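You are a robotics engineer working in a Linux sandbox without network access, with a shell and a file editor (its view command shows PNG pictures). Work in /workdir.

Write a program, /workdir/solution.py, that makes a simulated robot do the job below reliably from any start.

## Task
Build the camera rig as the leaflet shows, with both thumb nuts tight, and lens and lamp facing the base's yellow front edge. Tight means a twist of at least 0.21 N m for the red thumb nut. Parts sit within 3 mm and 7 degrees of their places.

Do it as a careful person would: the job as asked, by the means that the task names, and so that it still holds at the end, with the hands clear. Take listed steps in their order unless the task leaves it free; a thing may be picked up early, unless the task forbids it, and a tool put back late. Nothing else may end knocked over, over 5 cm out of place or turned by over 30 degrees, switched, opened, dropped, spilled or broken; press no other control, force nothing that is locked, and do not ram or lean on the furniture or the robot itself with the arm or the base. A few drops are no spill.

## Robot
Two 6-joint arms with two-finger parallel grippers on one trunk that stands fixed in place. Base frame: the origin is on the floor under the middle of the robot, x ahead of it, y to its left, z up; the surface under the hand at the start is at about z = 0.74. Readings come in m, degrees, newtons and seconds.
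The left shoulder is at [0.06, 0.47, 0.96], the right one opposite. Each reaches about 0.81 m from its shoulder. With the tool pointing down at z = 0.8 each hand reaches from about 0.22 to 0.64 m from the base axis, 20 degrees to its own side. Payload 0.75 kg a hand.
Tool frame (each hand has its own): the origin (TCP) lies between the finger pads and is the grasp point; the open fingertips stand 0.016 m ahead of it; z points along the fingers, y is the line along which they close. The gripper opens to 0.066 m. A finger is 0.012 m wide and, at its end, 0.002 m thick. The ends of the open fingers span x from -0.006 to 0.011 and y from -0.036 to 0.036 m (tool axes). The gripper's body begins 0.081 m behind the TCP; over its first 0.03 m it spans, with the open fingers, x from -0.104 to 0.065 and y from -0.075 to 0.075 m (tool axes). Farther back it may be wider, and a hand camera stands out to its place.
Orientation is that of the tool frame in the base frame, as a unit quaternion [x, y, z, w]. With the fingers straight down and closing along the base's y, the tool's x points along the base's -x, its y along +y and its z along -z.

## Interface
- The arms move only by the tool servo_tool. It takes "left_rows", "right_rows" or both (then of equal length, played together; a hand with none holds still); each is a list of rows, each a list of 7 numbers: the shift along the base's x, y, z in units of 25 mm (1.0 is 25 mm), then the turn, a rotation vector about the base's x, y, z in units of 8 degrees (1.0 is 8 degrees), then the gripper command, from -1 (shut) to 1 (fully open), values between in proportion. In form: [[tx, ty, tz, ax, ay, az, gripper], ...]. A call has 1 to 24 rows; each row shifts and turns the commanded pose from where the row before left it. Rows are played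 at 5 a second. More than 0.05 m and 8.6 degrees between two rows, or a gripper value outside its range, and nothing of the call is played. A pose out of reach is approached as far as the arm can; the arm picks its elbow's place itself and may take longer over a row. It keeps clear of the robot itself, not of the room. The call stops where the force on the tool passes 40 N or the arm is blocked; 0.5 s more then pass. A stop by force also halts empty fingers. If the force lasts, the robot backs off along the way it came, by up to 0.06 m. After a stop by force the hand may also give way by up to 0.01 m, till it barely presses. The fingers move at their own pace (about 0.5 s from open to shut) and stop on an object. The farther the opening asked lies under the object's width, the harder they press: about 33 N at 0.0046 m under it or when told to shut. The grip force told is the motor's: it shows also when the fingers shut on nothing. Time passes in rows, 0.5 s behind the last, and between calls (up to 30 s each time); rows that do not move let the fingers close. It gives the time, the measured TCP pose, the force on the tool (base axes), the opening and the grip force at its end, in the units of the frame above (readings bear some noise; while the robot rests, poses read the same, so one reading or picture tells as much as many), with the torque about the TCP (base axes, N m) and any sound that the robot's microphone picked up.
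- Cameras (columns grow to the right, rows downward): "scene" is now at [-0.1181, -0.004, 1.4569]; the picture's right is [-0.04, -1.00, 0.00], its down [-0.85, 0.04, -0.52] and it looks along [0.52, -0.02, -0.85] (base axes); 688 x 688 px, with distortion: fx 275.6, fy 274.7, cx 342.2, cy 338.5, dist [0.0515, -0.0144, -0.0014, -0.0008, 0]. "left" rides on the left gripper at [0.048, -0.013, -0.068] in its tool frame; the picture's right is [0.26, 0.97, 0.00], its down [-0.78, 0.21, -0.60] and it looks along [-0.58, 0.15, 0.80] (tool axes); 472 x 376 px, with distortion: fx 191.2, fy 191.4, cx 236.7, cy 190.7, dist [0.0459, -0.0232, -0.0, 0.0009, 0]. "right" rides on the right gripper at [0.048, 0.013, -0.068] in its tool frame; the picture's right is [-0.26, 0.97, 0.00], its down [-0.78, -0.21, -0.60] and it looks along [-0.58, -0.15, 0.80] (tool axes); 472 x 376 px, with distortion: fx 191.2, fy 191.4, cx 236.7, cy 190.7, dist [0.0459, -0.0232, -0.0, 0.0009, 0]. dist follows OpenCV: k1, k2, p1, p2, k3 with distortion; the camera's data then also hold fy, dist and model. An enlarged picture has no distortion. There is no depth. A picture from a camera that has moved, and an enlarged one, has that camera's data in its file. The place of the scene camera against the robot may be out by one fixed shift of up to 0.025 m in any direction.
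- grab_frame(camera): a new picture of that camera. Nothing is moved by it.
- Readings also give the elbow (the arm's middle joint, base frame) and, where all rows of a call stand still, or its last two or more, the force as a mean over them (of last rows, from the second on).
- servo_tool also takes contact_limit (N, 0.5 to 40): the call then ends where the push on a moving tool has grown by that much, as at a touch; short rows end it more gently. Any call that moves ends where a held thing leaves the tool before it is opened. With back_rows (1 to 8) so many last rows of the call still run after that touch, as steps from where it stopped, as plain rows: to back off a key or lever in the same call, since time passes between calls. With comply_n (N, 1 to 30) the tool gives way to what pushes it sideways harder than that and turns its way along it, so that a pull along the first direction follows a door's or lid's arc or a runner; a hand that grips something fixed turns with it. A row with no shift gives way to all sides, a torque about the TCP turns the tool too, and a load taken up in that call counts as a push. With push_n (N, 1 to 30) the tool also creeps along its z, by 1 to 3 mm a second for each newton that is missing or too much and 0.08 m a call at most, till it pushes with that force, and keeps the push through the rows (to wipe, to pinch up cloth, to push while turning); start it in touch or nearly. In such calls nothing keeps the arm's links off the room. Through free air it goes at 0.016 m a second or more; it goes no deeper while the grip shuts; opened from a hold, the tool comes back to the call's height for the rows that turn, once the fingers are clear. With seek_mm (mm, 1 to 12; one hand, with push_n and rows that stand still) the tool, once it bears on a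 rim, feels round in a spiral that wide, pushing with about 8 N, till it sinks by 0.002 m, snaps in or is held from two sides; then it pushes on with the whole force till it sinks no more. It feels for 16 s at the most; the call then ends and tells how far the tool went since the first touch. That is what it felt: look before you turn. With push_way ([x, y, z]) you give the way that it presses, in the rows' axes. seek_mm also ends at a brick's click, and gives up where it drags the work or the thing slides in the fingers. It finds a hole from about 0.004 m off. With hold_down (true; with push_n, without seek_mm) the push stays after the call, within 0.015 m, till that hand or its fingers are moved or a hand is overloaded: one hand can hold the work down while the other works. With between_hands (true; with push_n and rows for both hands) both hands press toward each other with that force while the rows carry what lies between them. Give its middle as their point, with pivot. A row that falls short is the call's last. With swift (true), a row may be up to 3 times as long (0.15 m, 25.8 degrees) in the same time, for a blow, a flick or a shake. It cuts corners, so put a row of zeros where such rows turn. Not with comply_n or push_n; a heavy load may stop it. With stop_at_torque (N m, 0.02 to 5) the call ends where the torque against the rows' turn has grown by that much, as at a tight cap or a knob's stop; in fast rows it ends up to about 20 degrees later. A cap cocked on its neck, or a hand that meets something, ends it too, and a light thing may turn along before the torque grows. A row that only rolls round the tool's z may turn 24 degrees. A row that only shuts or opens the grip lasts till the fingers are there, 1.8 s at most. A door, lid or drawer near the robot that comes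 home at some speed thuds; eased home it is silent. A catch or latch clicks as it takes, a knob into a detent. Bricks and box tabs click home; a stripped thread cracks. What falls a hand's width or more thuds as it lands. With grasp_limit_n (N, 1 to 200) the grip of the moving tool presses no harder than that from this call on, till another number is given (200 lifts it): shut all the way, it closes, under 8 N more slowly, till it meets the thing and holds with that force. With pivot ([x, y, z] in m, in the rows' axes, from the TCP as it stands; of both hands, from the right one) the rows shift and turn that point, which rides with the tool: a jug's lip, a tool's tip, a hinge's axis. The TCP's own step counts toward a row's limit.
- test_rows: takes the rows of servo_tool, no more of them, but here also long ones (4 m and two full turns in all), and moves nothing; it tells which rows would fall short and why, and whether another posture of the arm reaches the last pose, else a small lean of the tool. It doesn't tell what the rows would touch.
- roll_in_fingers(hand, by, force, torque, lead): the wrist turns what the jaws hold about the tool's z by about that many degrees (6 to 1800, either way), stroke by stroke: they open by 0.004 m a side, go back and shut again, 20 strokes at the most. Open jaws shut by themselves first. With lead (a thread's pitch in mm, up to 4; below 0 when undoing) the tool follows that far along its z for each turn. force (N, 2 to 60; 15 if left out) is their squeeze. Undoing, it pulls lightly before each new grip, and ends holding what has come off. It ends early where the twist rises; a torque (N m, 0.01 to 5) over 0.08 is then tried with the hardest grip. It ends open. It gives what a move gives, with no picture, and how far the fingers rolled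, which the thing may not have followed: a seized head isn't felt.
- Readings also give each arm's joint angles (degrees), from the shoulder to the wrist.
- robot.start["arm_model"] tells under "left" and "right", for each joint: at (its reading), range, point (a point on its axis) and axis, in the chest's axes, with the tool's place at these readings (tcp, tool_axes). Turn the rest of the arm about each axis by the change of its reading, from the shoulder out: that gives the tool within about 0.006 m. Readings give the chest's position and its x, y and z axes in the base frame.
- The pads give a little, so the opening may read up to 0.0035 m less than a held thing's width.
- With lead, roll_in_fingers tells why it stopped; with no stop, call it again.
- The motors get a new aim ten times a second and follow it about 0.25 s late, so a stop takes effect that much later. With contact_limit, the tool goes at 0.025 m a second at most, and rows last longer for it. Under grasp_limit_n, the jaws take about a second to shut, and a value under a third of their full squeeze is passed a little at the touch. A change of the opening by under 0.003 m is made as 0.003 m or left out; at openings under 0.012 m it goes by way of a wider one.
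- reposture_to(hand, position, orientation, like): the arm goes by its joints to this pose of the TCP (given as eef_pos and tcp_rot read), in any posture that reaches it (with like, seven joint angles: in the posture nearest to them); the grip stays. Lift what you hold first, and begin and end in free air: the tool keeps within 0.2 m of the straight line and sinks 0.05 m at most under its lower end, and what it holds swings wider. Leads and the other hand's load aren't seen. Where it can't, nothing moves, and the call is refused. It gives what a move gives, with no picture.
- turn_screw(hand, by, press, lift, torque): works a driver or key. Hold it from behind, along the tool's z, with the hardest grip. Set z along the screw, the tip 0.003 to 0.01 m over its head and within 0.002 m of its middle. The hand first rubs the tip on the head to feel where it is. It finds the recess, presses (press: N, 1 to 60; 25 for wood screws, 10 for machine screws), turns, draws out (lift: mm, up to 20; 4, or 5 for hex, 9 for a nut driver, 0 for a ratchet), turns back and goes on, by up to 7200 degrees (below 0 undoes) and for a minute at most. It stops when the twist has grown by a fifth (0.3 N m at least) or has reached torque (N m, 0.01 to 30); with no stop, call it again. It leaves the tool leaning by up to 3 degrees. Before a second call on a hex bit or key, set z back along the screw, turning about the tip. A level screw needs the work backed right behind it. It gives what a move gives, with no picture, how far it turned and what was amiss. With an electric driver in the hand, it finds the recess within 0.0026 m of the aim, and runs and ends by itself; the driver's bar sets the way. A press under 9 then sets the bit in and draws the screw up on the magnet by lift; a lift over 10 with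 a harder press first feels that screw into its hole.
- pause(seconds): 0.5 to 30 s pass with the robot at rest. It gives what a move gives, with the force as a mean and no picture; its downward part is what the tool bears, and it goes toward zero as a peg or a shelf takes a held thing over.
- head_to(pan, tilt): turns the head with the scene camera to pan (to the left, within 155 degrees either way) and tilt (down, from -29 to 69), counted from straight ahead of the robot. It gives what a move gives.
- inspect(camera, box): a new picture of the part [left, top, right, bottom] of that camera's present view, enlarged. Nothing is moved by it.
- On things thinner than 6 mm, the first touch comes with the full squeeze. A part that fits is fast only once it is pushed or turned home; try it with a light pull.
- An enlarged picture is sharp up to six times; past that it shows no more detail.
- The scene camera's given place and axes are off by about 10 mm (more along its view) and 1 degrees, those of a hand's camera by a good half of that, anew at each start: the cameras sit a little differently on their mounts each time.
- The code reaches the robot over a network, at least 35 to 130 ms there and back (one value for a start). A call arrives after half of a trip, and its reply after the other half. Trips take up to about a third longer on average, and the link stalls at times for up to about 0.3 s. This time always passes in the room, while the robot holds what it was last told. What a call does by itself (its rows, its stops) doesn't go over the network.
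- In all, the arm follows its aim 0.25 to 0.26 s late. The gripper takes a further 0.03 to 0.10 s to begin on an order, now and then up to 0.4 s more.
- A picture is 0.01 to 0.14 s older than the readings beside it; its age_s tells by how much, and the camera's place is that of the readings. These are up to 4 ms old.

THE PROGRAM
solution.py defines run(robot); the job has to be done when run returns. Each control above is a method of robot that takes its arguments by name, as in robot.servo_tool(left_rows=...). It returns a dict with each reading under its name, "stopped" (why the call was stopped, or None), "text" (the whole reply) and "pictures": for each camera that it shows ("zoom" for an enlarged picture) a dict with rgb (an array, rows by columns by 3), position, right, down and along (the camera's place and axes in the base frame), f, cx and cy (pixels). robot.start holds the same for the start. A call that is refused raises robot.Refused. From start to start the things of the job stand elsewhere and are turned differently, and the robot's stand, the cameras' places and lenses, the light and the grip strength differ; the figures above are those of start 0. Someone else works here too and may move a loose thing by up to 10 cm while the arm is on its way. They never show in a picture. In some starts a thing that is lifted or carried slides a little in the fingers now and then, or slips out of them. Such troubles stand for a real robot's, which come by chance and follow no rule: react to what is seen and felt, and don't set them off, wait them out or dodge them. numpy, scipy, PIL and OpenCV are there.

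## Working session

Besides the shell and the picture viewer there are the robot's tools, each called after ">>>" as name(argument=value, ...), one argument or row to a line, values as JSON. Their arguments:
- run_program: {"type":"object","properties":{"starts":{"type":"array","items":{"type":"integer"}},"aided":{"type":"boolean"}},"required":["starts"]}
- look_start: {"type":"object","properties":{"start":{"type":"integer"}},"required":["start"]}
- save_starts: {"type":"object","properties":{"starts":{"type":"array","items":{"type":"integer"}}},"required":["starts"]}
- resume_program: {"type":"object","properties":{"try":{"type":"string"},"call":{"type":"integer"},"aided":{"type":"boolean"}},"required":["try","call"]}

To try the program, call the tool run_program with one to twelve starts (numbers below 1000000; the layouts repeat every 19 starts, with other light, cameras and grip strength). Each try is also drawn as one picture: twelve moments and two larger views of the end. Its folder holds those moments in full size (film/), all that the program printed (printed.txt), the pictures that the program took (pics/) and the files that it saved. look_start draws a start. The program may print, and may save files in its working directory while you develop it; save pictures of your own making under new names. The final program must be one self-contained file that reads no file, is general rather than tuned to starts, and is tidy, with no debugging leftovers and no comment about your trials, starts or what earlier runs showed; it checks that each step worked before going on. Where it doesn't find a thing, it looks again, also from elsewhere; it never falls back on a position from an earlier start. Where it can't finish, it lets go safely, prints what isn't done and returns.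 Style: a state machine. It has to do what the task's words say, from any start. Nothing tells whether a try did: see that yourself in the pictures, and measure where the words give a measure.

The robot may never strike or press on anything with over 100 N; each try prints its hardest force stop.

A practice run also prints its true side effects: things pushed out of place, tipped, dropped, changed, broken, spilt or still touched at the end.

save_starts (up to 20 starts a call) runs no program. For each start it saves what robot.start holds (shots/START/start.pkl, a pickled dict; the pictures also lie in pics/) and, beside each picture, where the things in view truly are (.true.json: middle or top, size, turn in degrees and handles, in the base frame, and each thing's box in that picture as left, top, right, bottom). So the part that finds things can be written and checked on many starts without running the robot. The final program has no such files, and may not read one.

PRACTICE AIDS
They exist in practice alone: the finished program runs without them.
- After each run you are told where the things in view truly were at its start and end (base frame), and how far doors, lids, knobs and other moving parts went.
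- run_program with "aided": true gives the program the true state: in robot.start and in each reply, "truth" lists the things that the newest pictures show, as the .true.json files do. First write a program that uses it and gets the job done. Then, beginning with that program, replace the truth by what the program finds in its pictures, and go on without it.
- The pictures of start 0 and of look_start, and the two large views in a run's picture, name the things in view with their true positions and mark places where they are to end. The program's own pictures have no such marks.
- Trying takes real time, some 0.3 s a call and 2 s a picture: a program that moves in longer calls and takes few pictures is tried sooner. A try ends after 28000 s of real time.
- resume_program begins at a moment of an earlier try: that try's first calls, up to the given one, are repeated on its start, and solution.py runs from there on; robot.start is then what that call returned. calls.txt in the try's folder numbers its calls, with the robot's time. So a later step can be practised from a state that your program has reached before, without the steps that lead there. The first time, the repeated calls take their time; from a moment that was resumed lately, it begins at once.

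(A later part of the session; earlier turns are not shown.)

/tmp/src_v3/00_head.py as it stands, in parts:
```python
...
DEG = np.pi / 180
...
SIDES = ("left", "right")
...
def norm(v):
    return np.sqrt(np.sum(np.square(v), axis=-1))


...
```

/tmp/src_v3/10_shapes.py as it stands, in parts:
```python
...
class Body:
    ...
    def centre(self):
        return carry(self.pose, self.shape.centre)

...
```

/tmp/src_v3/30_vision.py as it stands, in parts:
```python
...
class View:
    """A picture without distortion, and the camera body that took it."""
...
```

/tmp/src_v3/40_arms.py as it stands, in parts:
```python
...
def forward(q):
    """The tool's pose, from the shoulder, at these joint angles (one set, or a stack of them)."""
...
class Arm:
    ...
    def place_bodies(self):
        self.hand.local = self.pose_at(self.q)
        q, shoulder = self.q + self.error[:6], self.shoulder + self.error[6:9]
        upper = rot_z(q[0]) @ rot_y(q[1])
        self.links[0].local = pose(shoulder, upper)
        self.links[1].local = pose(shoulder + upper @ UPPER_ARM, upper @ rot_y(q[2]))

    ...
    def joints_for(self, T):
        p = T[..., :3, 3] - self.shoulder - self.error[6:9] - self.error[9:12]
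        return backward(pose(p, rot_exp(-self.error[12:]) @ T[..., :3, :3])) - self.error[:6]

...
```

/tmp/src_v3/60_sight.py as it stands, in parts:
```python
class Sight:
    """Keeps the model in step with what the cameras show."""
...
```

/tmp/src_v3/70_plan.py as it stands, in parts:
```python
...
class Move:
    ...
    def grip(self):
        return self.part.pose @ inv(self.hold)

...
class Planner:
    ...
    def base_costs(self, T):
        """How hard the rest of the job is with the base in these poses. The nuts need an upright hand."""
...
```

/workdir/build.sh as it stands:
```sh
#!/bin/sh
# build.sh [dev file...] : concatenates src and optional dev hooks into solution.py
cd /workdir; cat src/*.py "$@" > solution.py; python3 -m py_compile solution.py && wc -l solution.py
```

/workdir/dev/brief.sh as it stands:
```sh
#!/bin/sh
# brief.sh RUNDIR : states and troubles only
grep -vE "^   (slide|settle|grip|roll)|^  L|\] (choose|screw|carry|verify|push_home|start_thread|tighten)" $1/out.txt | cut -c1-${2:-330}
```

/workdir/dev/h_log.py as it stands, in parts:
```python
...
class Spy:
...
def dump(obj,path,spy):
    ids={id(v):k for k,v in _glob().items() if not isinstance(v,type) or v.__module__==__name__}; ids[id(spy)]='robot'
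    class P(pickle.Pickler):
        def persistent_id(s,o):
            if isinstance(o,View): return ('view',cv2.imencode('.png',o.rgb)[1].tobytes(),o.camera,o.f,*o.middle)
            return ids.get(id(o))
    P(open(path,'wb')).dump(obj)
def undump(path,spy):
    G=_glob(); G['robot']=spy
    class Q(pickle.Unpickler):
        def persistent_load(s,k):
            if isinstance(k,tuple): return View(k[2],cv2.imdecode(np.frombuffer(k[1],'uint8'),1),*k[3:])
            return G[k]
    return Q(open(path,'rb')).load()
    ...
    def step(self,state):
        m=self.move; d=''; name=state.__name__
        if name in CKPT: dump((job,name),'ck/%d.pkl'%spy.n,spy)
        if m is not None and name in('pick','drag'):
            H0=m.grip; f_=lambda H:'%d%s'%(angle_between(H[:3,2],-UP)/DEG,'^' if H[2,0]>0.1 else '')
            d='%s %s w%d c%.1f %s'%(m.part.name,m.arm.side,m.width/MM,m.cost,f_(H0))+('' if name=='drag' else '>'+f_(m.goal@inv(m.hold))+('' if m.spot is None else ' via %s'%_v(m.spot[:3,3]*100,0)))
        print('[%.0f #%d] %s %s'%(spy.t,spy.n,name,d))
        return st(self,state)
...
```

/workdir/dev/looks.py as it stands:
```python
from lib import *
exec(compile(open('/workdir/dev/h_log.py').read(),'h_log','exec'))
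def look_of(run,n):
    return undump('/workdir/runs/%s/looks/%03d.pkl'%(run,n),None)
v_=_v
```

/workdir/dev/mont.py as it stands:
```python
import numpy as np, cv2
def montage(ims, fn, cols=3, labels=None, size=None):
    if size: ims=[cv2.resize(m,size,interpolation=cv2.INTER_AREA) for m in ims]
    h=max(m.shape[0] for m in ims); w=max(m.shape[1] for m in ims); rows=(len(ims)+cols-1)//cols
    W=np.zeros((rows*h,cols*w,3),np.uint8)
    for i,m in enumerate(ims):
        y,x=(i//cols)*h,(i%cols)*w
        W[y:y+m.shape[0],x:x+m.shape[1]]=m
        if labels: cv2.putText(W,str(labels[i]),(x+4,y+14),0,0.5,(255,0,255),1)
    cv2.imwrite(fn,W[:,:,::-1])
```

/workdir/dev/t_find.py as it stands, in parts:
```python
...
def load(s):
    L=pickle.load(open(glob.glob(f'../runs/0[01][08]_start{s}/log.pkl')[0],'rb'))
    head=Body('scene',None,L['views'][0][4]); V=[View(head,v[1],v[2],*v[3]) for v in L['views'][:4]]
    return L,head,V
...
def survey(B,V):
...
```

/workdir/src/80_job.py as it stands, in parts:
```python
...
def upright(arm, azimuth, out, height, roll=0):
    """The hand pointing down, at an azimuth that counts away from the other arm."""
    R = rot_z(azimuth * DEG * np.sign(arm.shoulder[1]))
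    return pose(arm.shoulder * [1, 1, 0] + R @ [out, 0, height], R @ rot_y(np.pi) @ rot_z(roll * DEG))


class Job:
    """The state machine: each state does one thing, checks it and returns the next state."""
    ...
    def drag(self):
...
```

```bash
cd /workdir; cat dev/t_survey.py; grep -E "roll" runs/018_start38/out.txt | head -40; dev/brief.sh runs/018_start39 200 | head -40
```

```text
from t_find import *
class Cams:
    def __init__(s,head,V): s.head=head; s.V=V; s.k=0
    def whole(s,c): s.k=0; return s.V[0]
    def close_up(s,c,p): s.k+=1; return s.V[s.k]
for s in map(int,sys.argv[1:]):
    L,head,V=load(s); B=Bench({}); S=Sight(Cams(head,V),B); t0=time.time(); S.survey(); t1=time.time()
    f=[firmness(S._fit_things(V[1:],[p],4).outlines,p) for p in [B.base]+B.trays]
    r=report(B,L); riv=[p.name for p in B.parts if p.rivals]
    B.base.local=shifted(B.base.local,B.base.local[:3,0]*0.02); S.survey()
    print(s,'%.0fs %.0fs'%(t1-t0,time.time()-t1),np.round(f,2),[p.name for p in B.parts if not p.found],riv,r,'|',report(B,L),flush=True)
[0 #0] prepare 
[22 #16] locate 
 survey S0 base+1 post+1 post+1 nut+1 nut+2 lamp+1 microphone+1 windscreen+2 (11s)
[71 #37] drag base right w42 c0.0 0
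  recapture base rivals 1+0 moved 0.2 (0.0s)
 survey S1 base moved 9 post+1 post+1 nut+1 nut+2 lamp+1 microphone+1 windscreen+2 (1s)
[103 #64] drag base right w13 c0.0 0
   !! servo_tool stopped in row 2 (right hand): the force on the tool passed its limit at 40 N (the readings are from after the stop); the commanded pose is now the measured one []
 survey S2 base moved 10 tray moved 6 post+1 post+1 nut+1 nut+2 lamp+1 microphone+1 windscreen+2 (1s)
[131 #84] drag base right w13 c0.0 0
 survey S3 tray moved 6 post+1 post+1 nut+1 nut+2 lamp+1 microphone+1 windscreen+2 (1s)
[161 #105] drag base right w13 c0.0 0
   !! servo_tool stopped in row 2 (right hand): the force on the tool passed its limit at 41 N (the readings are from after the stop); the commanded pose is now the measured one []
 survey S4 base moved 9 tray moved 6 post+1 post+1 nut+1 nut+2 lamp+1 microphone+1 windscreen+2 (1s)
[189 #125] pick battery right w38 c0.1 0>0
[209 #142] insert 
[224 #160] pick post left w20 c0.2 15>14
  recapture post rivals 1+0 moved 1.0 (0.0s)
[259 #186] insert 
[276 #206] pick post left w20 c0.5 14>15
  recapture post rivals 1+0 moved 0.7 (0.0s)
  recapture post rivals 0+24 moved 0.5 (0.3s)
[297 #223] insert 
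[314 #243] pick bar left w28 c0.6 0>0
[338 #261] insert 
[353 #278] pick nut left w26 c0.1 0>0
  recapture nut rivals 1+0 moved 0.7 (0.0s)
[379 #300] insert 
  recapture nut rivals 0+24 moved 0.6 (0.5s)
   !! servo_tool stopped in row 14 (left hand): the torque grew by the amount asked; the commanded pose is now the measured one []
[560 #389] pick nut left w26 c0.3 0>0 via [37 22 76]
  recapture nut rivals 2+24 moved 0.7 (0.4s)
[583 #407] lay_down 
  recapture nut rivals 0+24 moved 0.2 (0.3s)
[598 #424] pick nut left w26 c0.2 0>0 via [37 22 76]
[624 #448] lay_down 
[636 #460] pick nut left w26 c0.2 0>0 via [43 33 74]
[659 #481] lay_down 
[670 #492] pick nut left w26 c0.2 0>0 via [37 22 76]
[689 #512] lay_down 
```

```bash
cd /workdir; cat dev/t_find.py; grep -n -E "roll|screw|tighten|!!" runs/018_start39/out.txt | sed -n 1,50p; python3 - <<'E'
import json
for s in range(19):
    t=json.load(open('/workdir/shots/%d/pics/000_scene.true.json'%s))
    t=t['things'] if 'things' in t else list(t.values())[0]
    b=[x for x in t if 'base' in x['name']][0]
    tr=[(x['centre'][:2],x['yaw']) for x in t if 'tray' in x['name']]
    print(s,b['centre'][:2],b['yaw'],tr,[(x['name'],x['centre'][:2]) for x in t if x['name'] not in ('camera rig base','square post','blue cross bar','camera cradle','small camera','small video lamp','amber lamp filter','stick microphone','yellow windscreen','green battery pack','red thumb nut','first gear tray','second gear tray')])
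E
```

```text
from lib import *
def load(s):
    L=pickle.load(open(glob.glob(f'../runs/0[01][08]_start{s}/log.pkl')[0],'rb'))
    head=Body('scene',None,L['views'][0][4]); V=[View(head,v[1],v[2],*v[3]) for v in L['views'][:4]]
    return L,head,V
def errs(B,L):
    tr=L['truth']; out={}
    P=[];Q=[]
    for p in B.things:
        c=[t for t in tr if KINDS.get(t['name']) is p.kind]
        if not c: continue
        t=min(c,key=lambda t:norm(np.array(t['centre'])-p.centre)); out[p]=t
        P.append(p.centre);Q.append(t['centre'])
    P=np.array(P);Q=np.array(Q); ok=norm((P-Q)-np.median(P-Q,0))<0.02
    a=P[ok,:2]-P[ok,:2].mean(0); b=Q[ok,:2]-Q[ok,:2].mean(0); th=np.arctan2((a[:,0]*b[:,1]-a[:,1]*b[:,0]).sum(),(a*b).sum())
    W=pose(R=rot_z(th)); W[:2,3]=Q[ok,:2].mean(0)-rot_z(th)[:2,:2]@P[ok,:2].mean(0)
    return out,W
def report(B,L):
    m,W=errs(B,L); s=''
    for p,t in m.items():
        T=W@p.pose; e=(carry(T,p.shape.centre)-t['centre'])/MM; tilt=angle_between(T[:3,2],UP)/DEG
        if p.kind.twins.shape[0]==4 and p.kind is not POST: tilt=min(tilt,180-tilt)
        yaw=np.arctan2(T[1,0],T[0,0])/DEG; rep=360/p.kind.turns; dy=(yaw-t['yaw']+rep/2)%rep-rep/2
        if t['tilt'] or p.kind.round: dy=0
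        if p.kind is TRAY and norm(e)>300: continue
        if norm(e)>7 or abs(tilt-t['tilt'])>5 or abs(dy)>4: s+=' !%s %s t%d/%d y%d'%(p.name,e.round(0),tilt,t['tilt'],dy)
    return s
def survey(B,V):
    whole,tiles=V[0],V[1:]
    B.chart = Chart(whole)
    large = [B.base] + B.trays
    w=[Search(B,part,[whole]).run() for part in large]
    priors = [Prior(whole.camera, (2, 2, 20), (1, 1, 0.1))]
    priors += [Prior(part, (30, 30, 0.1), (0.05, 0.05, 5), pose(np.r_[part.pose[:2, 3], TABLE_Z], rot_z(np.arctan2(part.pose[1, 0], part.pose[0, 0])))) for part in large]
    Fit([(view, large, B.scene) for view in tiles], priors, ((2, 4), (1, 4), (1, 3)))
    B.chart = Chart(whole, large)
    return np.array(w).round(2)
if __name__=='__main__':
  ims=[]
  for s in map(int,sys.argv[1:]):
    L,head,V=load(s); B=Bench({}); t0=time.time(); h0=head.local
    w=survey(B,V); msg='%d %s %.1fs'%(s,w,time.time()-t0)
    for p in sorted(B.parts,key=lambda p:[BLUE,GREEN,RED,AMBER,YELLOW,BLACK,WHITE,METAL].index(p.kind.paint)):
        t0=time.time(); S=Search(B,p,V[1:]); S.run(); r=S.results
        alt=[x for x in r if norm(x[1][:3,3]-r[0][1][:3,3])>0.006 and norm(carry(x[1],p.shape.centre)-p.centre)>0.004]
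        msg+=' %s %.2f/%.2f(%.0fs)'%(p.name[:3],r[0][0] if r else 0,alt[0][0] if alt else 0,time.time()-t0)
    print(msg); print('   ',report(B,L),flush=True)
    for v in V[1:]: ims.append(overlay(Outline(v,B.things,B.scene,4).match(3))[80:600])
  montage(ims,f'../pics/f{sys.argv[1]}.png',3)
34:   !! servo_tool stopped in row 2 (right hand): the force on the tool passed its limit at 40 N (the readings are from after the stop); the commanded pose is now the measured one []
59:   !! servo_tool stopped in row 2 (right hand): the force on the tool passed its limit at 41 N (the readings are from after the stop); the commanded pose is now the measured one []
198:[395 #311] screw 
203:   roll 164.2 T0.07 w25.5
204:[420 #322] screw 
209:   roll 164.2 T0.09 w25.5
210:[447 #334] screw 
215:   roll 164.2 T0.05 w25.5
216:[475 #346] screw 
221:   roll 164.4 T0.09 w25.5
222:[502 #358] screw 
227:   roll 164.3 T0.07 w25.5
228:[528 #370] screw 
233:   !! servo_tool stopped in row 14 (left hand): the torque grew by the amount asked; the commanded pose is now the measured one []
234:[552 #379] tighten 
235:   roll 136.2 T0.10 w25.5
236:   roll 137.2 T0.03 w25.5
237:   roll 137.9 T0.18 w25.5
238:   roll 138.3 T0.40 w25.5
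0 [0.438, -0.029] 161.0 [([0.419, 0.228], -101.0), ([0.439, -0.348], -90.0)] [('letter p block', [0.532, 0.483])]
1 [0.464, -0.088] -15.0 [([0.446, 0.162], -90.0), ([0.446, -0.381], -75.0)] []
2 [0.522, -0.005] -93.0 [([0.494, 0.267], -92.0), ([0.487, -0.298], -107.0)] []
3 [0.532, 0.03] -162.0 [([0.537, 0.315], -81.0), ([0.521, -0.241], -82.0)] [('letter p block', [0.632, 0.583])]
4 [0.495, 0.026] -174.0 [([0.488, 0.305], -104.0)] [('letter p block', [0.582, 0.533]), ('letter r block', [0.644, 0.505])]
5 [0.433, -0.091] -3.0 [([0.394, 0.256], -96.0), ([0.433, -0.356], -70.0)] [('letter p block', [0.532, 0.533])]
6 [0.451, -0.106] -107.0 [([0.442, 0.185], -90.0), ([0.412, -0.434], -83.0)] [('camera rig leaflet', [0.744, -0.15])]
7 [0.522, -0.04] -98.0 [([0.468, 0.242], -83.0)] []
8 [0.458, 0.006] -72.0 [([0.449, 0.313], -85.0)] [('letter p block', [0.532, 0.533]), ('letter r block', [0.594, 0.505])]
9 [0.43, -0.018] -118.0 [([0.412, 0.276], -95.0), ([0.46, -0.318], -100.0)] []
10 [0.456, -0.129] -13.0 [([0.45, 0.15], -92.0), ([0.431, -0.403], -88.0)] [('camera rig leaflet', [0.73, -0.07])]
11 [0.448, 0.022] 164.0 [([0.438, 0.315], -86.0), ([0.415, -0.304], -88.0)] []
12 [0.496, -0.014] -97.0 [([0.49, -0.3], -90.0), ([0.461, 0.31], -83.0)] []
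13 [0.459, -0.05] -142.0 [([0.419, 0.262], -87.0), ([0.44, -0.35], -90.0)] [('letter p block', [0.532, 0.483])]
14 [0.435, -0.151] -92.0 [([0.453, 0.165], -88.0), ([0.435, -0.5], -87.0)] [('camera rig leaflet', [0.734, -0.154])]
15 [0.524, 0.002] 136.0 [([0.468, 0.285], -83.0), ([0.436, -0.288], -76.0)] [('letter p block', [0.582, 0.533])]
16 [0.518, -0.077] -80.0 [([0.493, 0.209], -80.0), ([0.487, -0.357], -88.0)] [('letter p block', [0.582, 0.483])]
17 [0.454, -0.103] -67.0 [([0.446, 0.211], -91.0), ([0.417, -0.394], -86.0)] [('letter p block', [0.532, 0.433])]
18 [0.571, -0.084] -16.0 [([0.511, 0.172], -89.0), ([0.54, -0.4], -90.0)] []
```

```bash
cd /workdir/dev; sed -n 1,66p ../runs/018_start39/out.txt | cut -c1-170; ls ../runs/018_start39/ck | sort -n | head; cat > /tmp/t1.py <<'E'
from looks import *
for c in (37,64,84,105,125):
    job,_=undump('/workdir/runs/018_start39/ck/%d.pkl'%c,None); B=job.bench
    m,way=job.planner.drag()
    f=lambda T:'%s %.0f'%(v_(T[:2,3]*1000,0),np.arctan2(T[1,0],T[0,0])/DEG)
    print(c,f(B.base.pose),[f(t.pose) for t in B.trays],'cost %.1f'%job.planner.base_costs(B.base.pose),'->',m and (f(way[-1]),len(way),v_(m.grip[:2,3]*1000,0),'%.1f'%job.planner.base_costs(way[-1])))
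E
PYTHONPATH=. python3 /tmp/t1.py
```

```text
[0 #0] prepare 
[22 #16] locate 
 survey S0 base+1 post+1 post+1 nut+1 nut+2 lamp+1 microphone+1 windscreen+2 (11s)
  L0 ag0.74 h8.1/2.5
  L1 ag0.68 h1.9/0.2
  L2 ag0.74 h2.5/0.3
  L3 ag0.75 h24.1/6.9
  L4 ag0.66 h1.7/0.3
  L5 ag0.75 h3.2/0.7
[71 #37] choose 
[71 #37] drag base right w42 c0.0 0
  L6 ag0.71 h7.6/0.8 s0.81 f0.70 d0.4/0.3 E[0 0 0] t0
  recapture base rivals 1+0 moved 0.2 (0.0s)
  L7 ag0.71 h0.3/0.1 s0.81 f0.71 d0.3/0.0 E[0 0 0] t0
   slide [-0.3 0.4 -1.0]/0.1
  L8 ag0.71 h0.3/0.0 s0.83 f0.69 d0.2/0.1 E[0 0 0] t0
   settle [-0.8 0.9 -1.4]/0.2
   slide [-0.6 0.4 -0.2]/0.2
  L9 ag0.70 h0.2/0.0 s0.86 f0.70 d0.1/0.1 E[0 0 0] t0
   settle [0.5 0.0 0.3]/0.2
   grip 42.5 26N
   slide [0.6 -0.3 4.0]/0.6
 survey S1 base moved 9 post+1 post+1 nut+1 nut+2 lamp+1 microphone+1 windscreen+2 (1s)
[103 #64] choose 
[103 #64] drag base right w13 c0.0 0
  L10 ag0.77 h1.4/0.4 s0.87 f0.68 d0.7/0.1 E[0 0 0] t0
   slide [0.3 -0.9 0.5]/0.5
  L11 ag0.79 h0.5/0.1 s0.89 f0.71 d0.3/0.0 E[0 0 0] t0
   settle [0.5 -0.8 0.5]/0.5
   slide [0.9 1.1 0.7]/0.3
  L12 ag0.85 h0.2/0.1 s0.91 f0.77 d0.1/0.0 E[0 0 0] t0
   settle [0.0 0.0 0.7]/0.4
   grip 13.0 26N
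   !! servo_tool stopped in row 2 (right hand): the force on the tool passed its limit at 40 N (the readings are from after the stop); the commanded pose is now the measu
   slide [0.8 2.1 1.3]/0.3
 survey S2 base moved 10 tray moved 6 post+1 post+1 nut+1 nut+2 lamp+1 microphone+1 windscreen+2 (1s)
[131 #84] choose 
[131 #84] drag base right w13 c0.0 0
  L13 ag0.77 h0.8/0.4 s0.85 f0.66 d0.4/0.1 E[0 0 0] t0
   slide [0.6 0.4 0.6]/0.3
  L14 ag0.82 h0.4/0.1 s0.89 f0.69 d0.2/0.0 E[0 0 0] t0
   settle [0.8 0.8 0.7]/0.2
   slide [0.5 1.1 0.3]/0.2
  L15 ag0.83 h0.2/0.1 s0.89 f0.59 d0.1/0.0 E[0 0 0] t0
   settle [-0.1 -0.3 0.9]/0.6
   grip 13.0 26N
   slide [-0.9 -1.3 -0.5]/0.2
 survey S3 tray moved 6 post+1 post+1 nut+1 nut+2 lamp+1 microphone+1 windscreen+2 (1s)
[161 #105] choose 
[161 #105] drag base right w13 c0.0 0
  L16 ag0.78 h1.2/0.2 s0.87 f0.75 d0.5/0.1 E[0 0 0] t0
   slide [-0.1 -0.3 0.5]/0.5
  L17 ag0.82 h0.3/0.2 s0.90 f0.71 d0.3/0.2 E[0 0 0] t0
   settle [0.1 0.0 0.3]/0.4
   slide [-0.5 0.4 0.3]/0.3
  L18 ag0.84 h0.2/0.1 s0.91 f0.66 d0.2/0.0 E[0 0 0] t0
   settle [-0.5 0.7 0.1]/0.3
   grip 13.0 26N
   !! servo_tool stopped in row 2 (right hand): the force on the tool passed its limit at 41 N (the readings are from after the stop); the commanded pose is now the measu
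   slide [4.3 5.4 2.7]/0.7
 survey S4 base moved 9 tray moved 6 post+1 post+1 nut+1 nut+2 lamp+1 microphone+1 windscreen+2 (1s)
[189 #125] choose 
[189 #125] pick battery right w38 c0.1 0>0
  L19 ag0.82 h3.2/0.3 s0.83 f0.59 d0.8/0.5 E[5 -3 0] t0
   slide [0.4 0.4 0.5]/0.5
  L20 ag0.79 h0.5/0.0 s0.78 f0.47 d0.3/0.1 E[5 -3 -0] t0
37.pkl
64.pkl
84.pkl
105.pkl
125.pkl
138.pkl
142.pkl
160.pkl
181.pkl
186.pklTraceback (most recent call last):
  File "/tmp/t1.py", line 1, in <module>
    from looks import *
  File "/workdir/dev/looks.py", line 1, in <module>
    from lib import *
  File "/workdir/dev/lib.py", line 3, in <module>
    for _f in sorted(glob.glob('/workdir/src/*.py')): exec(compile(open(_f).read(),_f,'exec'))
                                                      ~~~~^^^^^^^^^^^^^^^^^^^^^^^^^^^^^^^^^^^^
  File "/workdir/src/00_head.py", line 12, in <module>
    import cv2
ModuleNotFoundError: No module named 'cv2'
```

```bash
cd /workdir/dev; echo $PYTHONPATH; cp /tmp/t1.py t1.py; python3 t1.py
```

```text
37 [473 -97] -14 ['[454 -394] 105', '[452 154] 90'] cost 86.9 -> ('[373 -61] -4', 12, '[390 -42]', '10.9')
64 [356 -63] -4 ['[459 -394] 105', '[451 154] 91'] cost 6.7 -> ('[366 16] -0', 9, '[355 -121]', '4.5')
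84 [359 -58] -3 ['[459 -394] 106', '[451 154] 91'] cost 10.6 -> ('[360 -67] -4', 2, '[378 -117]', '6.8')
105 [357 -65] -5 ['[459 -394] 106', '[451 154] 91'] cost 6.2 -> ('[368 4] 12', 9, '[374 -125]', '3.8')
125 [367 -46] 2 ['[459 -394] 106', '[452 154] 91'] cost 29.0 -> ('[366 -74] -3', 4, '[391 -103]', '9.9')
```

```bash
cd /workdir/dev; cat > t1.py <<'E'
from lib import *
np.set_printoptions(precision=1,suppress=True,linewidth=190)
P=np.loadtxt('../runs/018_start39/plays.txt')
for k,r in enumerate(P[:100]):
    if r[0]: continue
    sh=np.array([.06,-.47,.96]); a=forward(r[1:7])[:3,3]+sh; q=forward(r[7:13])[:3,3]+sh
    if q[2]<0.80 and norm(a-q)>0.012: print(k,(q*1000).round(),'lead',((a-q)*1000).round(),(r[1:7]-r[7:13])/DEG,'F',r[13:16],r[16:19])
E
python3 t1.py
```

```text
16 [381. -32. 798.] lead [ 7.  5. 10.] [-0.3 -0.4 -1.2  0.1 -0.1 -0.2] F [-5.1 -6.4  2.4] [-0.1  0.  -0. ]
20 [379. -33. 776.] lead [-10.   8.  14.] [ 1.2 -1.5  0.2  0.3  1.  -0.3] F [ 8.7  9.2 -1.9] [ 0.1 -0.1 -0.2]
21 [370. -40. 775.] lead [-27.  19.  15.] [ 3.1 -1.6  0.1  1.2  1.1  0.4] F [15.6  7.3 -4.1] [-0.1  0.1  0.3]
22 [355. -42. 773.] lead [-44.  31.  17.] [ 5.1 -2.   0.3  2.4  0.5  0.5] F [17.2  2.3 -6.1] [-0.   0.1  0.5]
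23 [327. -36. 772.] lead [-53.  36.  20.] [ 6.3 -2.1 -0.2  2.6  0.5  0.4] F [18.5 -0.4 -3.9] [ 0.1 -0.3  0.1]
24 [298. -26. 771.] lead [-53.  34.  23.] [ 6.2 -2.6  0.   2.7 -0.1 -0.1] F [17.   1.1 -2.2] [-0.3 -0.4 -0.2]
25 [275. -19. 773.] lead [-50.  31.  25.] [ 5.9 -2.6 -0.1  2.3 -0.1 -0.1] F [15.2 -0.6 -3. ] [-0.1 -0.3 -0.1]
26 [259. -12. 775.] lead [-33.  25.  25.] [ 4.  -2.5 -0.3  1.8 -0.3 -0.6] F [ 9.   2.  -4.1] [-0.1 -0.4 -0.3]
27 [255. -10. 775.] lead [-22.  22.  25.] [ 2.9 -2.5 -0.5  1.2 -0.5 -0.9] F [ 8.3  0.3 -4.8] [-0.2 -0.2 -0.4]
28 [255. -10. 775.] lead [-12.  21.  26.] [ 2.  -2.5 -0.8  0.7 -0.7 -1.2] F [ 3.4 -3.3 -6.2] [-0.  -0.4 -0.6]
29 [255. -10. 775.] lead [-3. 19. 26.] [ 1.1 -2.4 -1.   0.2 -0.8 -1.4] F [ 1.1 -4.1 -5. ] [-0.2 -0.3 -0.8]
30 [255. -10. 775.] lead [ 2.  7. 11.] [ 0.  -0.9 -0.6  0.2 -0.1 -0. ] F [-1.9 -4.9 -0.6] [ 0.2 -0.3 -0.1]
31 [255. -10. 775.] lead [ 3.  7. 11.] [ 0.1 -0.9 -0.6  0.  -0.2  0. ] F [-0.6 -2.5  0.6] [ 0.  -0.1 -0. ]
40 [ 346. -110.  778.] lead [ 5. 10. 10.] [ 0.3 -0.5 -1.5  0.   0.   0.5] F [-6.5 -8.2 -0.2] [ 0.4 -0.1  0.1]
41 [ 350. -104.  779.] lead [ 5.  6. 10.] [ 0.  -0.9 -0.6 -0.2 -0.2  0.3] F [2.3 3.3 2.5] [0.1 0.1 0.1]
42 [ 350. -105.  779.] lead [ 5.  7. 10.] [ 0.2 -0.9 -0.7 -0.4 -0.4  0.3] F [-0.1 -0.4  0.5] [-0.1  0.1  0.1]
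50 [ 367. -109.  778.] lead [ 5. -7. 12.] [-1.  -1.8  0.6 -0.2  0.9  0.2] F [ 6.1 10.3 -5.6] [ 0.  -0.2 -0.1]
51 [ 366. -111.  779.] lead [ 7. -9. 12.] [-1.3 -1.8  0.7 -0.6  0.9  0.1] F [ 7.3 14.5 -4.1] [-0.2  0.1 -0.1]
52 [ 366. -112.  779.] lead [  9. -12.  12.] [-1.6 -1.8  0.6 -0.9  1.   0.1] F [ 6.6 14.1 -4.2] [-0.2  0.  -0.2]
53 [ 366. -113.  778.] lead [ 12. -14.  11.] [-1.8 -1.8  0.6 -1.1  0.9 -0.1] F [ 3.9 11.8 -4.1] [ 0.1 -0.1 -0.3]
54 [ 365. -114.  779.] lead [ 14. -15.  11.] [-2.1 -1.6  0.5 -1.2  0.9 -0.2] F [ 4.8 14.8 -5.4] [-0.   0.1 -0.2]
55 [ 365. -114.  779.] lead [ 5.  5. 12.] [-0.1 -1.  -0.7  0.   0.3 -0.1] F [-0.8 -0.5 -2.6] [-0.1 -0.1 -0.1]
56 [ 365. -114.  779.] lead [ 6.  5. 11.] [-0.1 -1.  -0.7 -0.   0.1 -0.1] F [-1.  -1.3 -0.1] [ 0.1 -0.  -0. ]
63 [ 365. -113.  779.] lead [ 3. 11. 11.] [ 0.7 -0.7 -1.3 -0.2  0.  -0.7] F [-4.9 -7.5 -1.9] [ 0.3 -0.2 -0.4]
64 [ 377. -102.  779.] lead [-0. 25. 12.] [ 1.8 -0.6 -1.4  0.6 -2.2 -0.7] F [ -7.7 -16.6   8.2] [-0.   0.3 -0.3]
65 [388. -92. 779.] lead [ 5.  5. 13.] [ 0.1 -1.1 -0.8 -0.5  0.3  0.3] F [ 8.2  8.3 -2.2] [ 0.1 -0.   0. ]
66 [387. -95. 779.] lead [ 6.  7. 13.] [ 0.3 -1.  -0.9 -0.8 -0.2  0.3] F [4.7 4.5 0.2] [ 0.  -0.1  0. ]
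81 [360. -67. 791.] lead [ 5.  6. 14.] [ 0.  -1.3 -0.5 -0.1 -0.2  0.1] F [-1.2 -1.2 -2.5] [ 0.  -0.1 -0. ]
82 [361. -66. 791.] lead [ 4.  5. 14.] [ 0.  -1.3 -0.5  0.1  0.   0.1] F [ 1.8  1.7 -0.8] [-0.1  0.1  0. ]
```

```bash
cd /workdir; rm -f dev/resume.txt; cat > dev/h_col2.py <<'E'
def main(spy,job,state):
    state=job.step(state); state=job.step(state)
    dump((job,state.__name__),'ck/first.pkl',spy)
    spy.grab_frame(camera='scene'); pickle.dump(spy.truth,open('truth.pkl','wb'))
E
./build.sh dev/h_log.py dev/h_col2.py
```

```text
2302 solution.py
```

>>> run_program(
  starts=[42,43,47,49,51,55],
  aided=true,
)

```text
start 42: the program ran to its end; ended at 69 s after 39 calls; force stops 0; side effects: none; picture: runs/019_start42/film.png
truly, at the start (base frame, m): camera rig base middle [0.495, 0.026, 0.755], turned -174.0 degrees; square post middle [0.575, 0.284, 0.798], turned -104.0 degrees; square post middle [0.558, 0.216, 0.798], turned -104.0 degrees; blue cross bar middle [0.506, 0.378, 0.767], turned -14.0 degrees; camera cradle middle [0.484, -0.457, 0.754], turned -1.0 degrees; small camera middle [0.473, -0.244, 0.783], turned -69.0 degrees; small video lamp middle [0.498, 0.303, 0.783], turned -104.0 degrees; amber lamp filter middle [0.482, 0.24, 0.775], turned -104.0 degrees; stick microphone middle [0.565, -0.37, 0.787], turned -89.0 degrees; yellow windscreen middle [0.48, -0.362, 0.78], turned -89.0 degrees; green battery pack middle [0.394, -0.304, 0.772], turned -101.0 degrees; red thumb nut middle [0.415, 0.323, 0.767], turned -104.0 degrees; red thumb nut middle [0.399, 0.257, 0.767], turned -104.0 degrees; first gear tray middle [0.488, 0.305, 0.75], turned -104.0 degrees; second gear tray middle [0.474, -0.302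, 0.75], turned -89.0 degrees; letter p block middle [0.582, 0.533, 0.753], turned -98.0 degrees
truly, at the end (base frame, m): camera rig base middle [0.495, 0.026, 0.755], turned -174.0 degrees; square post middle [0.575, 0.284, 0.798], turned -104.0 degrees; square post middle [0.558, 0.216, 0.798], turned -104.0 degrees; blue cross bar middle [0.506, 0.378, 0.767], turned -14.0 degrees; camera cradle middle [0.484, -0.457, 0.754], turned -1.0 degrees; small camera middle [0.473, -0.244, 0.783], turned -69.0 degrees; small video lamp middle [0.498, 0.303, 0.783], turned -104.0 degrees; amber lamp filter middle [0.482, 0.24, 0.775], turned -104.0 degrees; stick microphone middle [0.565, -0.37, 0.787], turned -89.0 degrees; yellow windscreen middle [0.48, -0.362, 0.78], turned -89.0 degrees; green battery pack middle [0.394, -0.304, 0.772], turned -101.0 degrees; red thumb nut middle [0.415, 0.323, 0.767], turned -104.0 degrees; red thumb nut middle [0.399, 0.257, 0.767], turned -104.0 degrees; second gear tray middle [0.474, -0.302, 0.75], turned -89.0 degrees; camera rig leaflet middle [0.758, -0.076, 0.873], turned -83.0 degrees

start 43: the program ran to its end; ended at 71 s after 39 calls; force stops 0; side effects: none; picture: runs/019_start43/film.png
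truly, at the start (base frame, m): camera rig base middle [0.433, -0.091, 0.755], turned -3.0 degrees; square post middle [0.483, 0.246, 0.798], turned -96.0 degrees; square post middle [0.476, 0.176, 0.798], turned -96.0 degrees; blue cross bar middle [0.402, 0.33, 0.767], turned -6.0 degrees; camera cradle middle [0.496, -0.264, 0.767], turned -70.0 degrees; small camera middle [0.414, -0.3, 0.783], turned -50.0 degrees; small video lamp middle [0.404, 0.255, 0.783], turned -96.0 degrees; amber lamp filter middle [0.397, 0.19, 0.775], turned -96.0 degrees; stick microphone middle [0.542, -0.391, 0.787], turned -70.0 degrees; yellow windscreen middle [0.458, -0.411, 0.78], turned -70.0 degrees; green battery pack middle [0.358, -0.383, 0.772], turned -82.0 degrees; red thumb nut middle [0.319, 0.264, 0.767], turned -96.0 degrees; red thumb nut middle [0.312, 0.196, 0.767], turned -96.0 degrees; first gear tray middle [0.394, 0.256, 0.75], turned -96.0 degrees; second gear tray middle [0.433, -0.356, 0.75], turned -70.0 degrees; letter p block middle [0.532, 0.533, 0.753], turned -98.0 degrees
truly, at the end (base frame, m): camera rig base middle [0.433, -0.091, 0.755], turned -3.0 degrees; square post middle [0.483, 0.246, 0.798], turned -96.0 degrees; square post middle [0.476, 0.176, 0.798], turned -96.0 degrees; blue cross bar middle [0.402, 0.33, 0.767], turned -6.0 degrees; camera cradle middle [0.496, -0.264, 0.767], turned -70.0 degrees; small camera middle [0.414, -0.3, 0.783], turned -50.0 degrees; small video lamp middle [0.404, 0.255, 0.783], turned -96.0 degrees; amber lamp filter middle [0.397, 0.19, 0.775], turned -96.0 degrees; stick microphone middle [0.542, -0.391, 0.787], turned -70.0 degrees; yellow windscreen middle [0.458, -0.411, 0.78], turned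 -70.0 degrees; green battery pack middle [0.358, -0.383, 0.772], turned -82.0 degrees; red thumb nut middle [0.319, 0.264, 0.767], turned -96.0 degrees; red thumb nut middle [0.312, 0.196, 0.767], turned -96.0 degrees; second gear tray middle [0.433, -0.356, 0.75], turned -70.0 degrees; letter z block middle [0.532, 0.597, 0.753], turned -170.0 degrees; letter p block middle [0.532, 0.533, 0.753], turned -98.0 degrees

start 47: the program ran to its end; ended at 66 s after 39 calls; force stops 0; side effects: none; picture: runs/019_start47/film.png
truly, at the start (base frame, m): camera rig base middle [0.43, -0.018, 0.755], turned -118.0 degrees; square post middle [0.501, 0.268, 0.798], turned -95.0 degrees; square post middle [0.495, 0.198, 0.798], turned -95.0 degrees; blue cross bar middle [0.419, 0.351, 0.767], turned -5.0 degrees; camera cradle middle [0.56, -0.269, 0.767], turned -100.0 degrees; small camera middle [0.471, -0.26, 0.783], turned -80.0 degrees; small video lamp middle [0.422, 0.275, 0.783], turned -95.0 degrees; amber lamp filter middle [0.416, 0.211, 0.775], turned -95.0 degrees; stick microphone middle [0.536, -0.402, 0.787], turned -100.0 degrees; yellow windscreen middle [0.454, -0.378, 0.78], turned -100.0 degrees; green battery pack middle [0.381, -0.304, 0.772], turned -112.0 degrees; red thumb nut middle [0.337, 0.283, 0.767], turned -95.0 degrees; red thumb nut middle [0.331, 0.216, 0.767], turned -95.0 degrees; first gear tray middle [0.412, 0.276, 0.75], turned -95.0 degrees; second gear tray middle [0.46, -0.318, 0.75], turned -100.0 degrees
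truly, at the end (base frame, m): camera rig base middle [0.43, -0.018, 0.755], turned -118.0 degrees; square post middle [0.501, 0.268, 0.798], turned -95.0 degrees; square post middle [0.495, 0.198, 0.798], turned -95.0 degrees; blue cross bar middle [0.419, 0.351, 0.767], turned -5.0 degrees; camera cradle middle [0.56, -0.269, 0.767], turned -100.0 degrees; small camera middle [0.471, -0.26, 0.783], turned -80.0 degrees; small video lamp middle [0.422, 0.275, 0.783], turned -95.0 degrees; amber lamp filter middle [0.416, 0.211, 0.775], turned -95.0 degrees; stick microphone middle [0.536, -0.402, 0.787], turned -100.0 degrees; yellow windscreen middle [0.454, -0.378, 0.78], turned -100.0 degrees; green battery pack middle [0.381, -0.304, 0.772], turned -112.0 degrees; red thumb nut middle [0.337, 0.283, 0.767], turned -95.0 degrees; red thumb nut middle [0.331, 0.216, 0.767], turned -95.0 degrees; second gear tray middle [0.46, -0.318, 0.75], turned -100.0 degrees; camera rig leaflet middle [0.76, 0.007, 0.873], turned -87.0 degrees; letter z block middle [0.532, 0.597, 0.753], turned -170.0 degrees

start 49: the program ran to its end; ended at 65 s after 40 calls; force stops 0; side effects: none; picture: runs/019_start49/film.png
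truly, at the start (base frame, m): camera rig base middle [0.448, 0.022, 0.755], turned 164.0 degrees; square post middle [0.528, 0.322, 0.798], turned -86.0 degrees; square post middle [0.533, 0.252, 0.798], turned -86.0 degrees; blue cross bar middle [0.432, 0.39, 0.767], turned 4.0 degrees; camera cradle middle [0.492, -0.141, 0.754], turned 176.0 degrees; small camera middle [0.414, -0.245, 0.783], turned -68.0 degrees; small video lamp middle [0.448, 0.316, 0.783], turned -86.0 degrees; amber lamp filter middle [0.453, 0.251, 0.775], turned -86.0 degrees; stick microphone middle [0.61, -0.361, 0.751], turned 91.0 degrees; yellow windscreen middle [0.423, -0.363, 0.78], turned -88.0 degrees; green battery pack middle [0.336, -0.307, 0.772], turned -100.0 degrees; red thumb nut middle [0.363, 0.309, 0.767], turned -86.0 degrees; red thumb nut middle [0.368, 0.241, 0.767], turned -86.0 degrees; first gear tray middle [0.438, 0.315, 0.75], turned -86.0 degrees; letter p block middle [0.532, 0.533, 0.753], turned -98.0 degrees; second gear tray middle [0.415, -0.304, 0.75], turned -88.0 degrees
truly, at the end (base frame, m): camera rig base middle [0.448, 0.022, 0.755], turned 164.0 degrees; square post middle [0.528, 0.322, 0.798], turned -86.0 degrees; square post middle [0.533, 0.252, 0.798], turned -86.0 degrees; blue cross bar middle [0.432, 0.39, 0.767], turned 4.0 degrees; camera cradle middle [0.492, -0.141, 0.754], turned 176.0 degrees; small camera middle [0.414, -0.245, 0.783], turned -68.0 degrees; small video lamp middle [0.448, 0.316, 0.783], turned -86.0 degrees; amber lamp filter middle [0.453, 0.251, 0.775], turned -86.0 degrees; stick microphone middle [0.61, -0.361, 0.751], turned 91.0 degrees; yellow windscreen middle [0.423, -0.363, 0.78], turned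 -88.0 degrees; green battery pack middle [0.336, -0.307, 0.772], turned -100.0 degrees; red thumb nut middle [0.363, 0.309, 0.767], turned -86.0 degrees; red thumb nut middle [0.368, 0.241, 0.767], turned -86.0 degrees; second gear tray middle [0.415, -0.304, 0.75], turned -88.0 degrees; letter z block middle [0.532, 0.597, 0.753], turned -170.0 degrees; camera rig leaflet middle [0.715, 0.056, 0.873], turned -87.0 degrees

start 51: the program ran to its end; ended at 62 s after 39 calls; force stops 0; side effects: none; picture: runs/019_start51/film.png
truly, at the start (base frame, m): camera rig base middle [0.459, -0.05, 0.755], turned -142.0 degrees; square post middle [0.509, 0.266, 0.798], turned -87.0 degrees; square post middle [0.513, 0.196, 0.798], turned -87.0 degrees; blue cross bar middle [0.416, 0.337, 0.767], turned 3.0 degrees; camera cradle middle [0.444, -0.514, 0.754], turned -28.0 degrees; small camera middle [0.441, -0.291, 0.783], turned -70.0 degrees; small video lamp middle [0.429, 0.262, 0.783], turned -87.0 degrees; amber lamp filter middle [0.432, 0.198, 0.775], turned -87.0 degrees; stick microphone middle [0.53, -0.42, 0.787], turned -90.0 degrees; yellow windscreen middle [0.445, -0.41, 0.78], turned -90.0 degrees; green battery pack middle [0.36, -0.35, 0.772], turned -102.0 degrees; red thumb nut middle [0.344, 0.258, 0.767], turned -87.0 degrees; red thumb nut middle [0.348, 0.19, 0.767], turned -87.0 degrees; first gear tray middle [0.419, 0.262, 0.75], turned -87.0 degrees; letter p block middle [0.532, 0.483, 0.753], turned -98.0 degrees; letter r block middle [0.594, 0.455, 0.753], turned -176.0 degrees
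truly, at the end (base frame, m): camera rig base middle [0.459, -0.05, 0.755], turned -142.0 degrees; square post middle [0.509, 0.266, 0.798], turned -87.0 degrees; square post middle [0.513, 0.196, 0.798], turned -87.0 degrees; blue cross bar middle [0.416, 0.337, 0.767], turned 3.0 degrees; camera cradle middle [0.444, -0.514, 0.754], turned -28.0 degrees; small camera middle [0.441, -0.291, 0.783], turned -70.0 degrees; small video lamp middle [0.429, 0.262, 0.783], turned -87.0 degrees; amber lamp filter middle [0.432, 0.198, 0.775], turned -87.0 degrees; stick microphone middle [0.53, -0.42, 0.787], turned -90.0 degrees; yellow windscreen middle [0.445, -0.41, 0.78], turned -90.0 degrees; green battery pack middle [0.36, -0.35, 0.772], turned -102.0 degrees; red thumb nut middle [0.344, 0.258, 0.767], turned -87.0 degrees; red thumb nut middle [0.348, 0.19, 0.767], turned -87.0 degrees; second gear tray middle [0.44, -0.35, 0.75], turned -90.0 degrees; camera rig leaflet middle [0.746, -0.07, 0.873], turned -87.0 degrees; letter z block middle [0.532, 0.547, 0.753], turned -170.0 degrees

start 55: the program ran to its end; ended at 90 s after 39 calls; force stops 0; side effects: none; picture: runs/019_start55/film.png
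truly, at the start (base frame, m): camera rig base middle [0.454, -0.103, 0.755], turned -67.0 degrees; square post middle [0.536, 0.209, 0.798], turned -91.0 degrees; square post middle [0.535, 0.139, 0.798], turned -91.0 degrees; blue cross bar middle [0.448, 0.286, 0.767], turned -1.0 degrees; camera cradle middle [0.501, -0.323, 0.767], turned -86.0 degrees; small camera middle [0.413, -0.336, 0.783], turned -66.0 degrees; small video lamp middle [0.456, 0.211, 0.783], turned -91.0 degrees; amber lamp filter middle [0.455, 0.146, 0.775], turned -91.0 degrees; stick microphone middle [0.556, -0.548, 0.751], turned 4.0 degrees; yellow windscreen middle [0.426, -0.454, 0.78], turned -86.0 degrees; green battery pack middle [0.337, -0.4, 0.772], turned -98.0 degrees; red thumb nut middle [0.371, 0.213, 0.767], turned -91.0 degrees; red thumb nut middle [0.37, 0.145, 0.767], turned -91.0 degrees; first gear tray middle [0.446, 0.211, 0.75], turned -91.0 degrees
truly, at the end (base frame, m): camera rig base middle [0.454, -0.103, 0.755], turned -67.0 degrees; square post middle [0.536, 0.209, 0.798], turned -91.0 degrees; square post middle [0.535, 0.139, 0.798], turned -91.0 degrees; blue cross bar middle [0.448, 0.286, 0.767], turned -1.0 degrees; camera cradle middle [0.501, -0.323, 0.767], turned -86.0 degrees; small camera middle [0.413, -0.336, 0.783], turned -66.0 degrees; small video lamp middle [0.456, 0.211, 0.783], turned -91.0 degrees; amber lamp filter middle [0.455, 0.146, 0.775], turned -91.0 degrees; stick microphone middle [0.556, -0.548, 0.751], turned 4.0 degrees; yellow windscreen middle [0.426, -0.454, 0.78], turned -86.0 degrees; green battery pack middle [0.337, -0.4, 0.772], turned -98.0 degrees; red thumb nut middle [0.371, 0.213, 0.767], turned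 -91.0 degrees; red thumb nut middle [0.37, 0.145, 0.767], turned -91.0 degrees; camera rig leaflet middle [0.731, -0.132, 0.873], turned -98.0 degrees; second gear tray middle [0.416, -0.394, 0.75], turned -86.0 degrees; first gear tray middle [0.446, 0.211, 0.75], turned -91.0 degrees
```

```bash
cd /workdir; cd dev; grep -h survey ../runs/019*/out.txt; cat > jobs.py <<'E'
from looks import *
import t_find
class FakeRobot:
    start=pickle.load(open('/workdir/shots/0/start.pkl','rb'))
    class Refused(Exception): pass
FR=FakeRobot()
class Cams:
    def __init__(s,head,V): s.head=head; s.V=V; s.k=0
    def whole(s,c): s.k=0; return s.V[0]
    def close_up(s,c,p): s.k+=1; return s.V[s.k]
CK={0:'018_start38/ck/37.pkl',1:'018_start39/ck/37.pkl',4:'019_start42/ck/first.pkl',5:'019_start43/ck/first.pkl',9:'019_start47/ck/first.pkl',11:'019_start49/ck/first.pkl',13:'019_start51/ck/first.pkl',17:'019_start55/ck/first.pkl'}
def job_of(n):
    if n in CK:
        f=CK[n]
        if not os.path.exists('/workdir/runs/'+f): f=os.path.relpath(min(glob.glob('/workdir/runs/'+f.split('/')[0]+'/ck/*.pkl'),key=lambda f:int(os.path.basename(f)[:-4])),'/workdir/runs')
        old=undump('/workdir/runs/'+f,FR)[0]
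    else:
        f='/workdir/dev/cache/job%d.pkl'%n
        if not os.path.exists(f):
            L=pickle.load(open(glob.glob(f'../runs/010_start{n+19}/log.pkl')[0],'rb'))
            job=Job(FR); head=job.cameras.head; head.local=L['views'][0][4]; V=[View(head,v[1],v[2],*v[3]) for v in L['views'][:4]]
            for a in job.arms.values(): a.q=a.joints_for(upright(a,40,0.28,1.08)); a.place_bodies()
            Sight(Cams(head,V),job.bench).survey(); os.makedirs('cache',exist_ok=True)
            b=job.bench.base; tb=[t for t in L['truth'] if 'base' in t['name']][0]
            for a in job.arms.values(): a.error[6:8]=(b.centre-tb['centre'])[:2]; a.place_bodies()
            dump((job,''),f,FR)
        old=undump(f,FR)[0]
    job=Job(FR); job.bench.chart=old.bench.chart
    for p,o in zip([job.bench.base]+job.bench.trays+job.bench.parts,[old.bench.base]+old.bench.trays+old.bench.parts):
        p.local,p.rest,p.found=o.local,o.rest,o.found
    for s in SIDES:
        a=job.arms[s]; a.error=old.arms[s].error.copy(); a.q=a.joints_for(upright(a,40,0.28,1.08)); a.place_bodies()
    return job
if __name__=='__main__':
    for n in range(19):
        j=job_of(n); B=j.bench
        print(n,[p.name for p in B.parts+B.trays if not p.found],'bar y %.2f'%B.bar.centre[1],[v_(a.error[6:8]*1000,0) for a in j.arms.values()],flush=True)
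E
python3 jobs.py
```

```text
 survey S0 tray+1 tray+4 nut+1 nut+2 lamp+1 microphone+1 windscreen+2 (12s)
 survey S0 base+1 post+1 post+1 nut+1 nut+1 lamp+1 microphone+1 windscreen+2 (10s)
 survey S0 tray+1 post+1 nut+1 nut+1 lamp+1 microphone+1 windscreen+2 (8s)
 survey S0 post+1 post+1 nut+1 nut+1 lamp+1 windscreen+3 (6s)
 survey S0 tray+1 post+1 post+1 nut+1 nut+1 lamp+1 microphone+1 windscreen+3 (5s)
 survey S0 base+1 tray+9 post+1 post+5 NO bar NO nut NO nut lamp+11 NO filter windscreen+2 (62s)
0 [] bar y 0.31 ['[-0 10]', '[-3 9]']
1 [] bar y 0.23 ['[0 -11]', '[14 -2]']
2 [] bar y 0.34 ['[-5 -2]', '[-5 -2]']
3 [] bar y 0.38 ['[12 -15]', '[12 -15]']
4 [] bar y 0.36 ['[16 -23]', '[13 -20]']
5 [] bar y 0.36 ['[-11 19]', '[7 21]']
6 [] bar y 0.28 ['[-0 15]', '[-0 15]']
7 [] bar y 0.32 ['[-6 -1]', '[-6 -1]']
8 [] bar y 0.38 ['[7 -14]', '[7 -14]']
9 [] bar y 0.33 ['[8 -14]', '[-2 -17]']
10 [] bar y 0.21 ['[3 -23]', '[3 -23]']
11 [] bar y 0.41 ['[16 11]', '[15 18]']
12 [] bar y 0.40 ['[-10 16]', '[-10 16]']
13 [] bar y 0.33 ['[-12 -8]', '[6 -12]']
14 [] bar y 0.24 ['[24 0]', '[24 0]']
15 [] bar y 0.35 ['[-7 -16]', '[-7 -16]']
16 [] bar y 0.28 ['[-6 -3]', '[-6 -3]']
17 ['bar', 'nut', 'nut', 'filter'] bar y 0.00 ['[-27 5]', '[-34 -13]']
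18 [] bar y 0.24 ['[5 -9]', '[5 -9]']
```

```bash
cd /workdir; ls runs/019_start55/pics | head; cat runs/019_start55/out.txt; python3 -c "
import cv2,numpy as np,glob
f=sorted(glob.glob('runs/019_start55/pics/*scene*.png'))
a=cv2.imread(f[1] if len(f)>1 else f[0]); b=cv2.imread('runs/019_start55/looks/S0.jpg'); b=cv2.resize(b,None,fx=0.62,fy=0.62,interpolation=cv2.INTER_AREA)
a=a[100:520]; a=np.pad(a,((0,0),(0,b.shape[1]-a.shape[1]),(0,0)))
cv2.imwrite('pics/a.png',np.vstack([a,b]))"
```

```text
000_left.json
000_left.png
000_right.json
000_right.png
000_scene.json
000_scene.png
003_left.json
003_left.png
005_left.json
005_left.png
[0 #0] prepare 
   grip 18.2 0N
   grip 42.2 0N
   grip 66.1 0N
[21 #16] locate 
 survey S0 base+1 tray+9 post+1 post+5 NO bar NO nut NO nut lamp+11 NO filter windscreen+2 (62s)
  L0 ag0.43 h32.6/2.4
  L1 ag0.56 h5.0/0.7
  L2 ag0.55 h2.6/0.7
  L3 ag0.62 h39.5/3.5
  L4 ag0.56 h2.6/0.2
  L5 ag0.67 h1.4/0.6
VERDICT base [0.454, -0.103, 0.755] -67.0 | 
END t=90 calls=39 cpu=64
```

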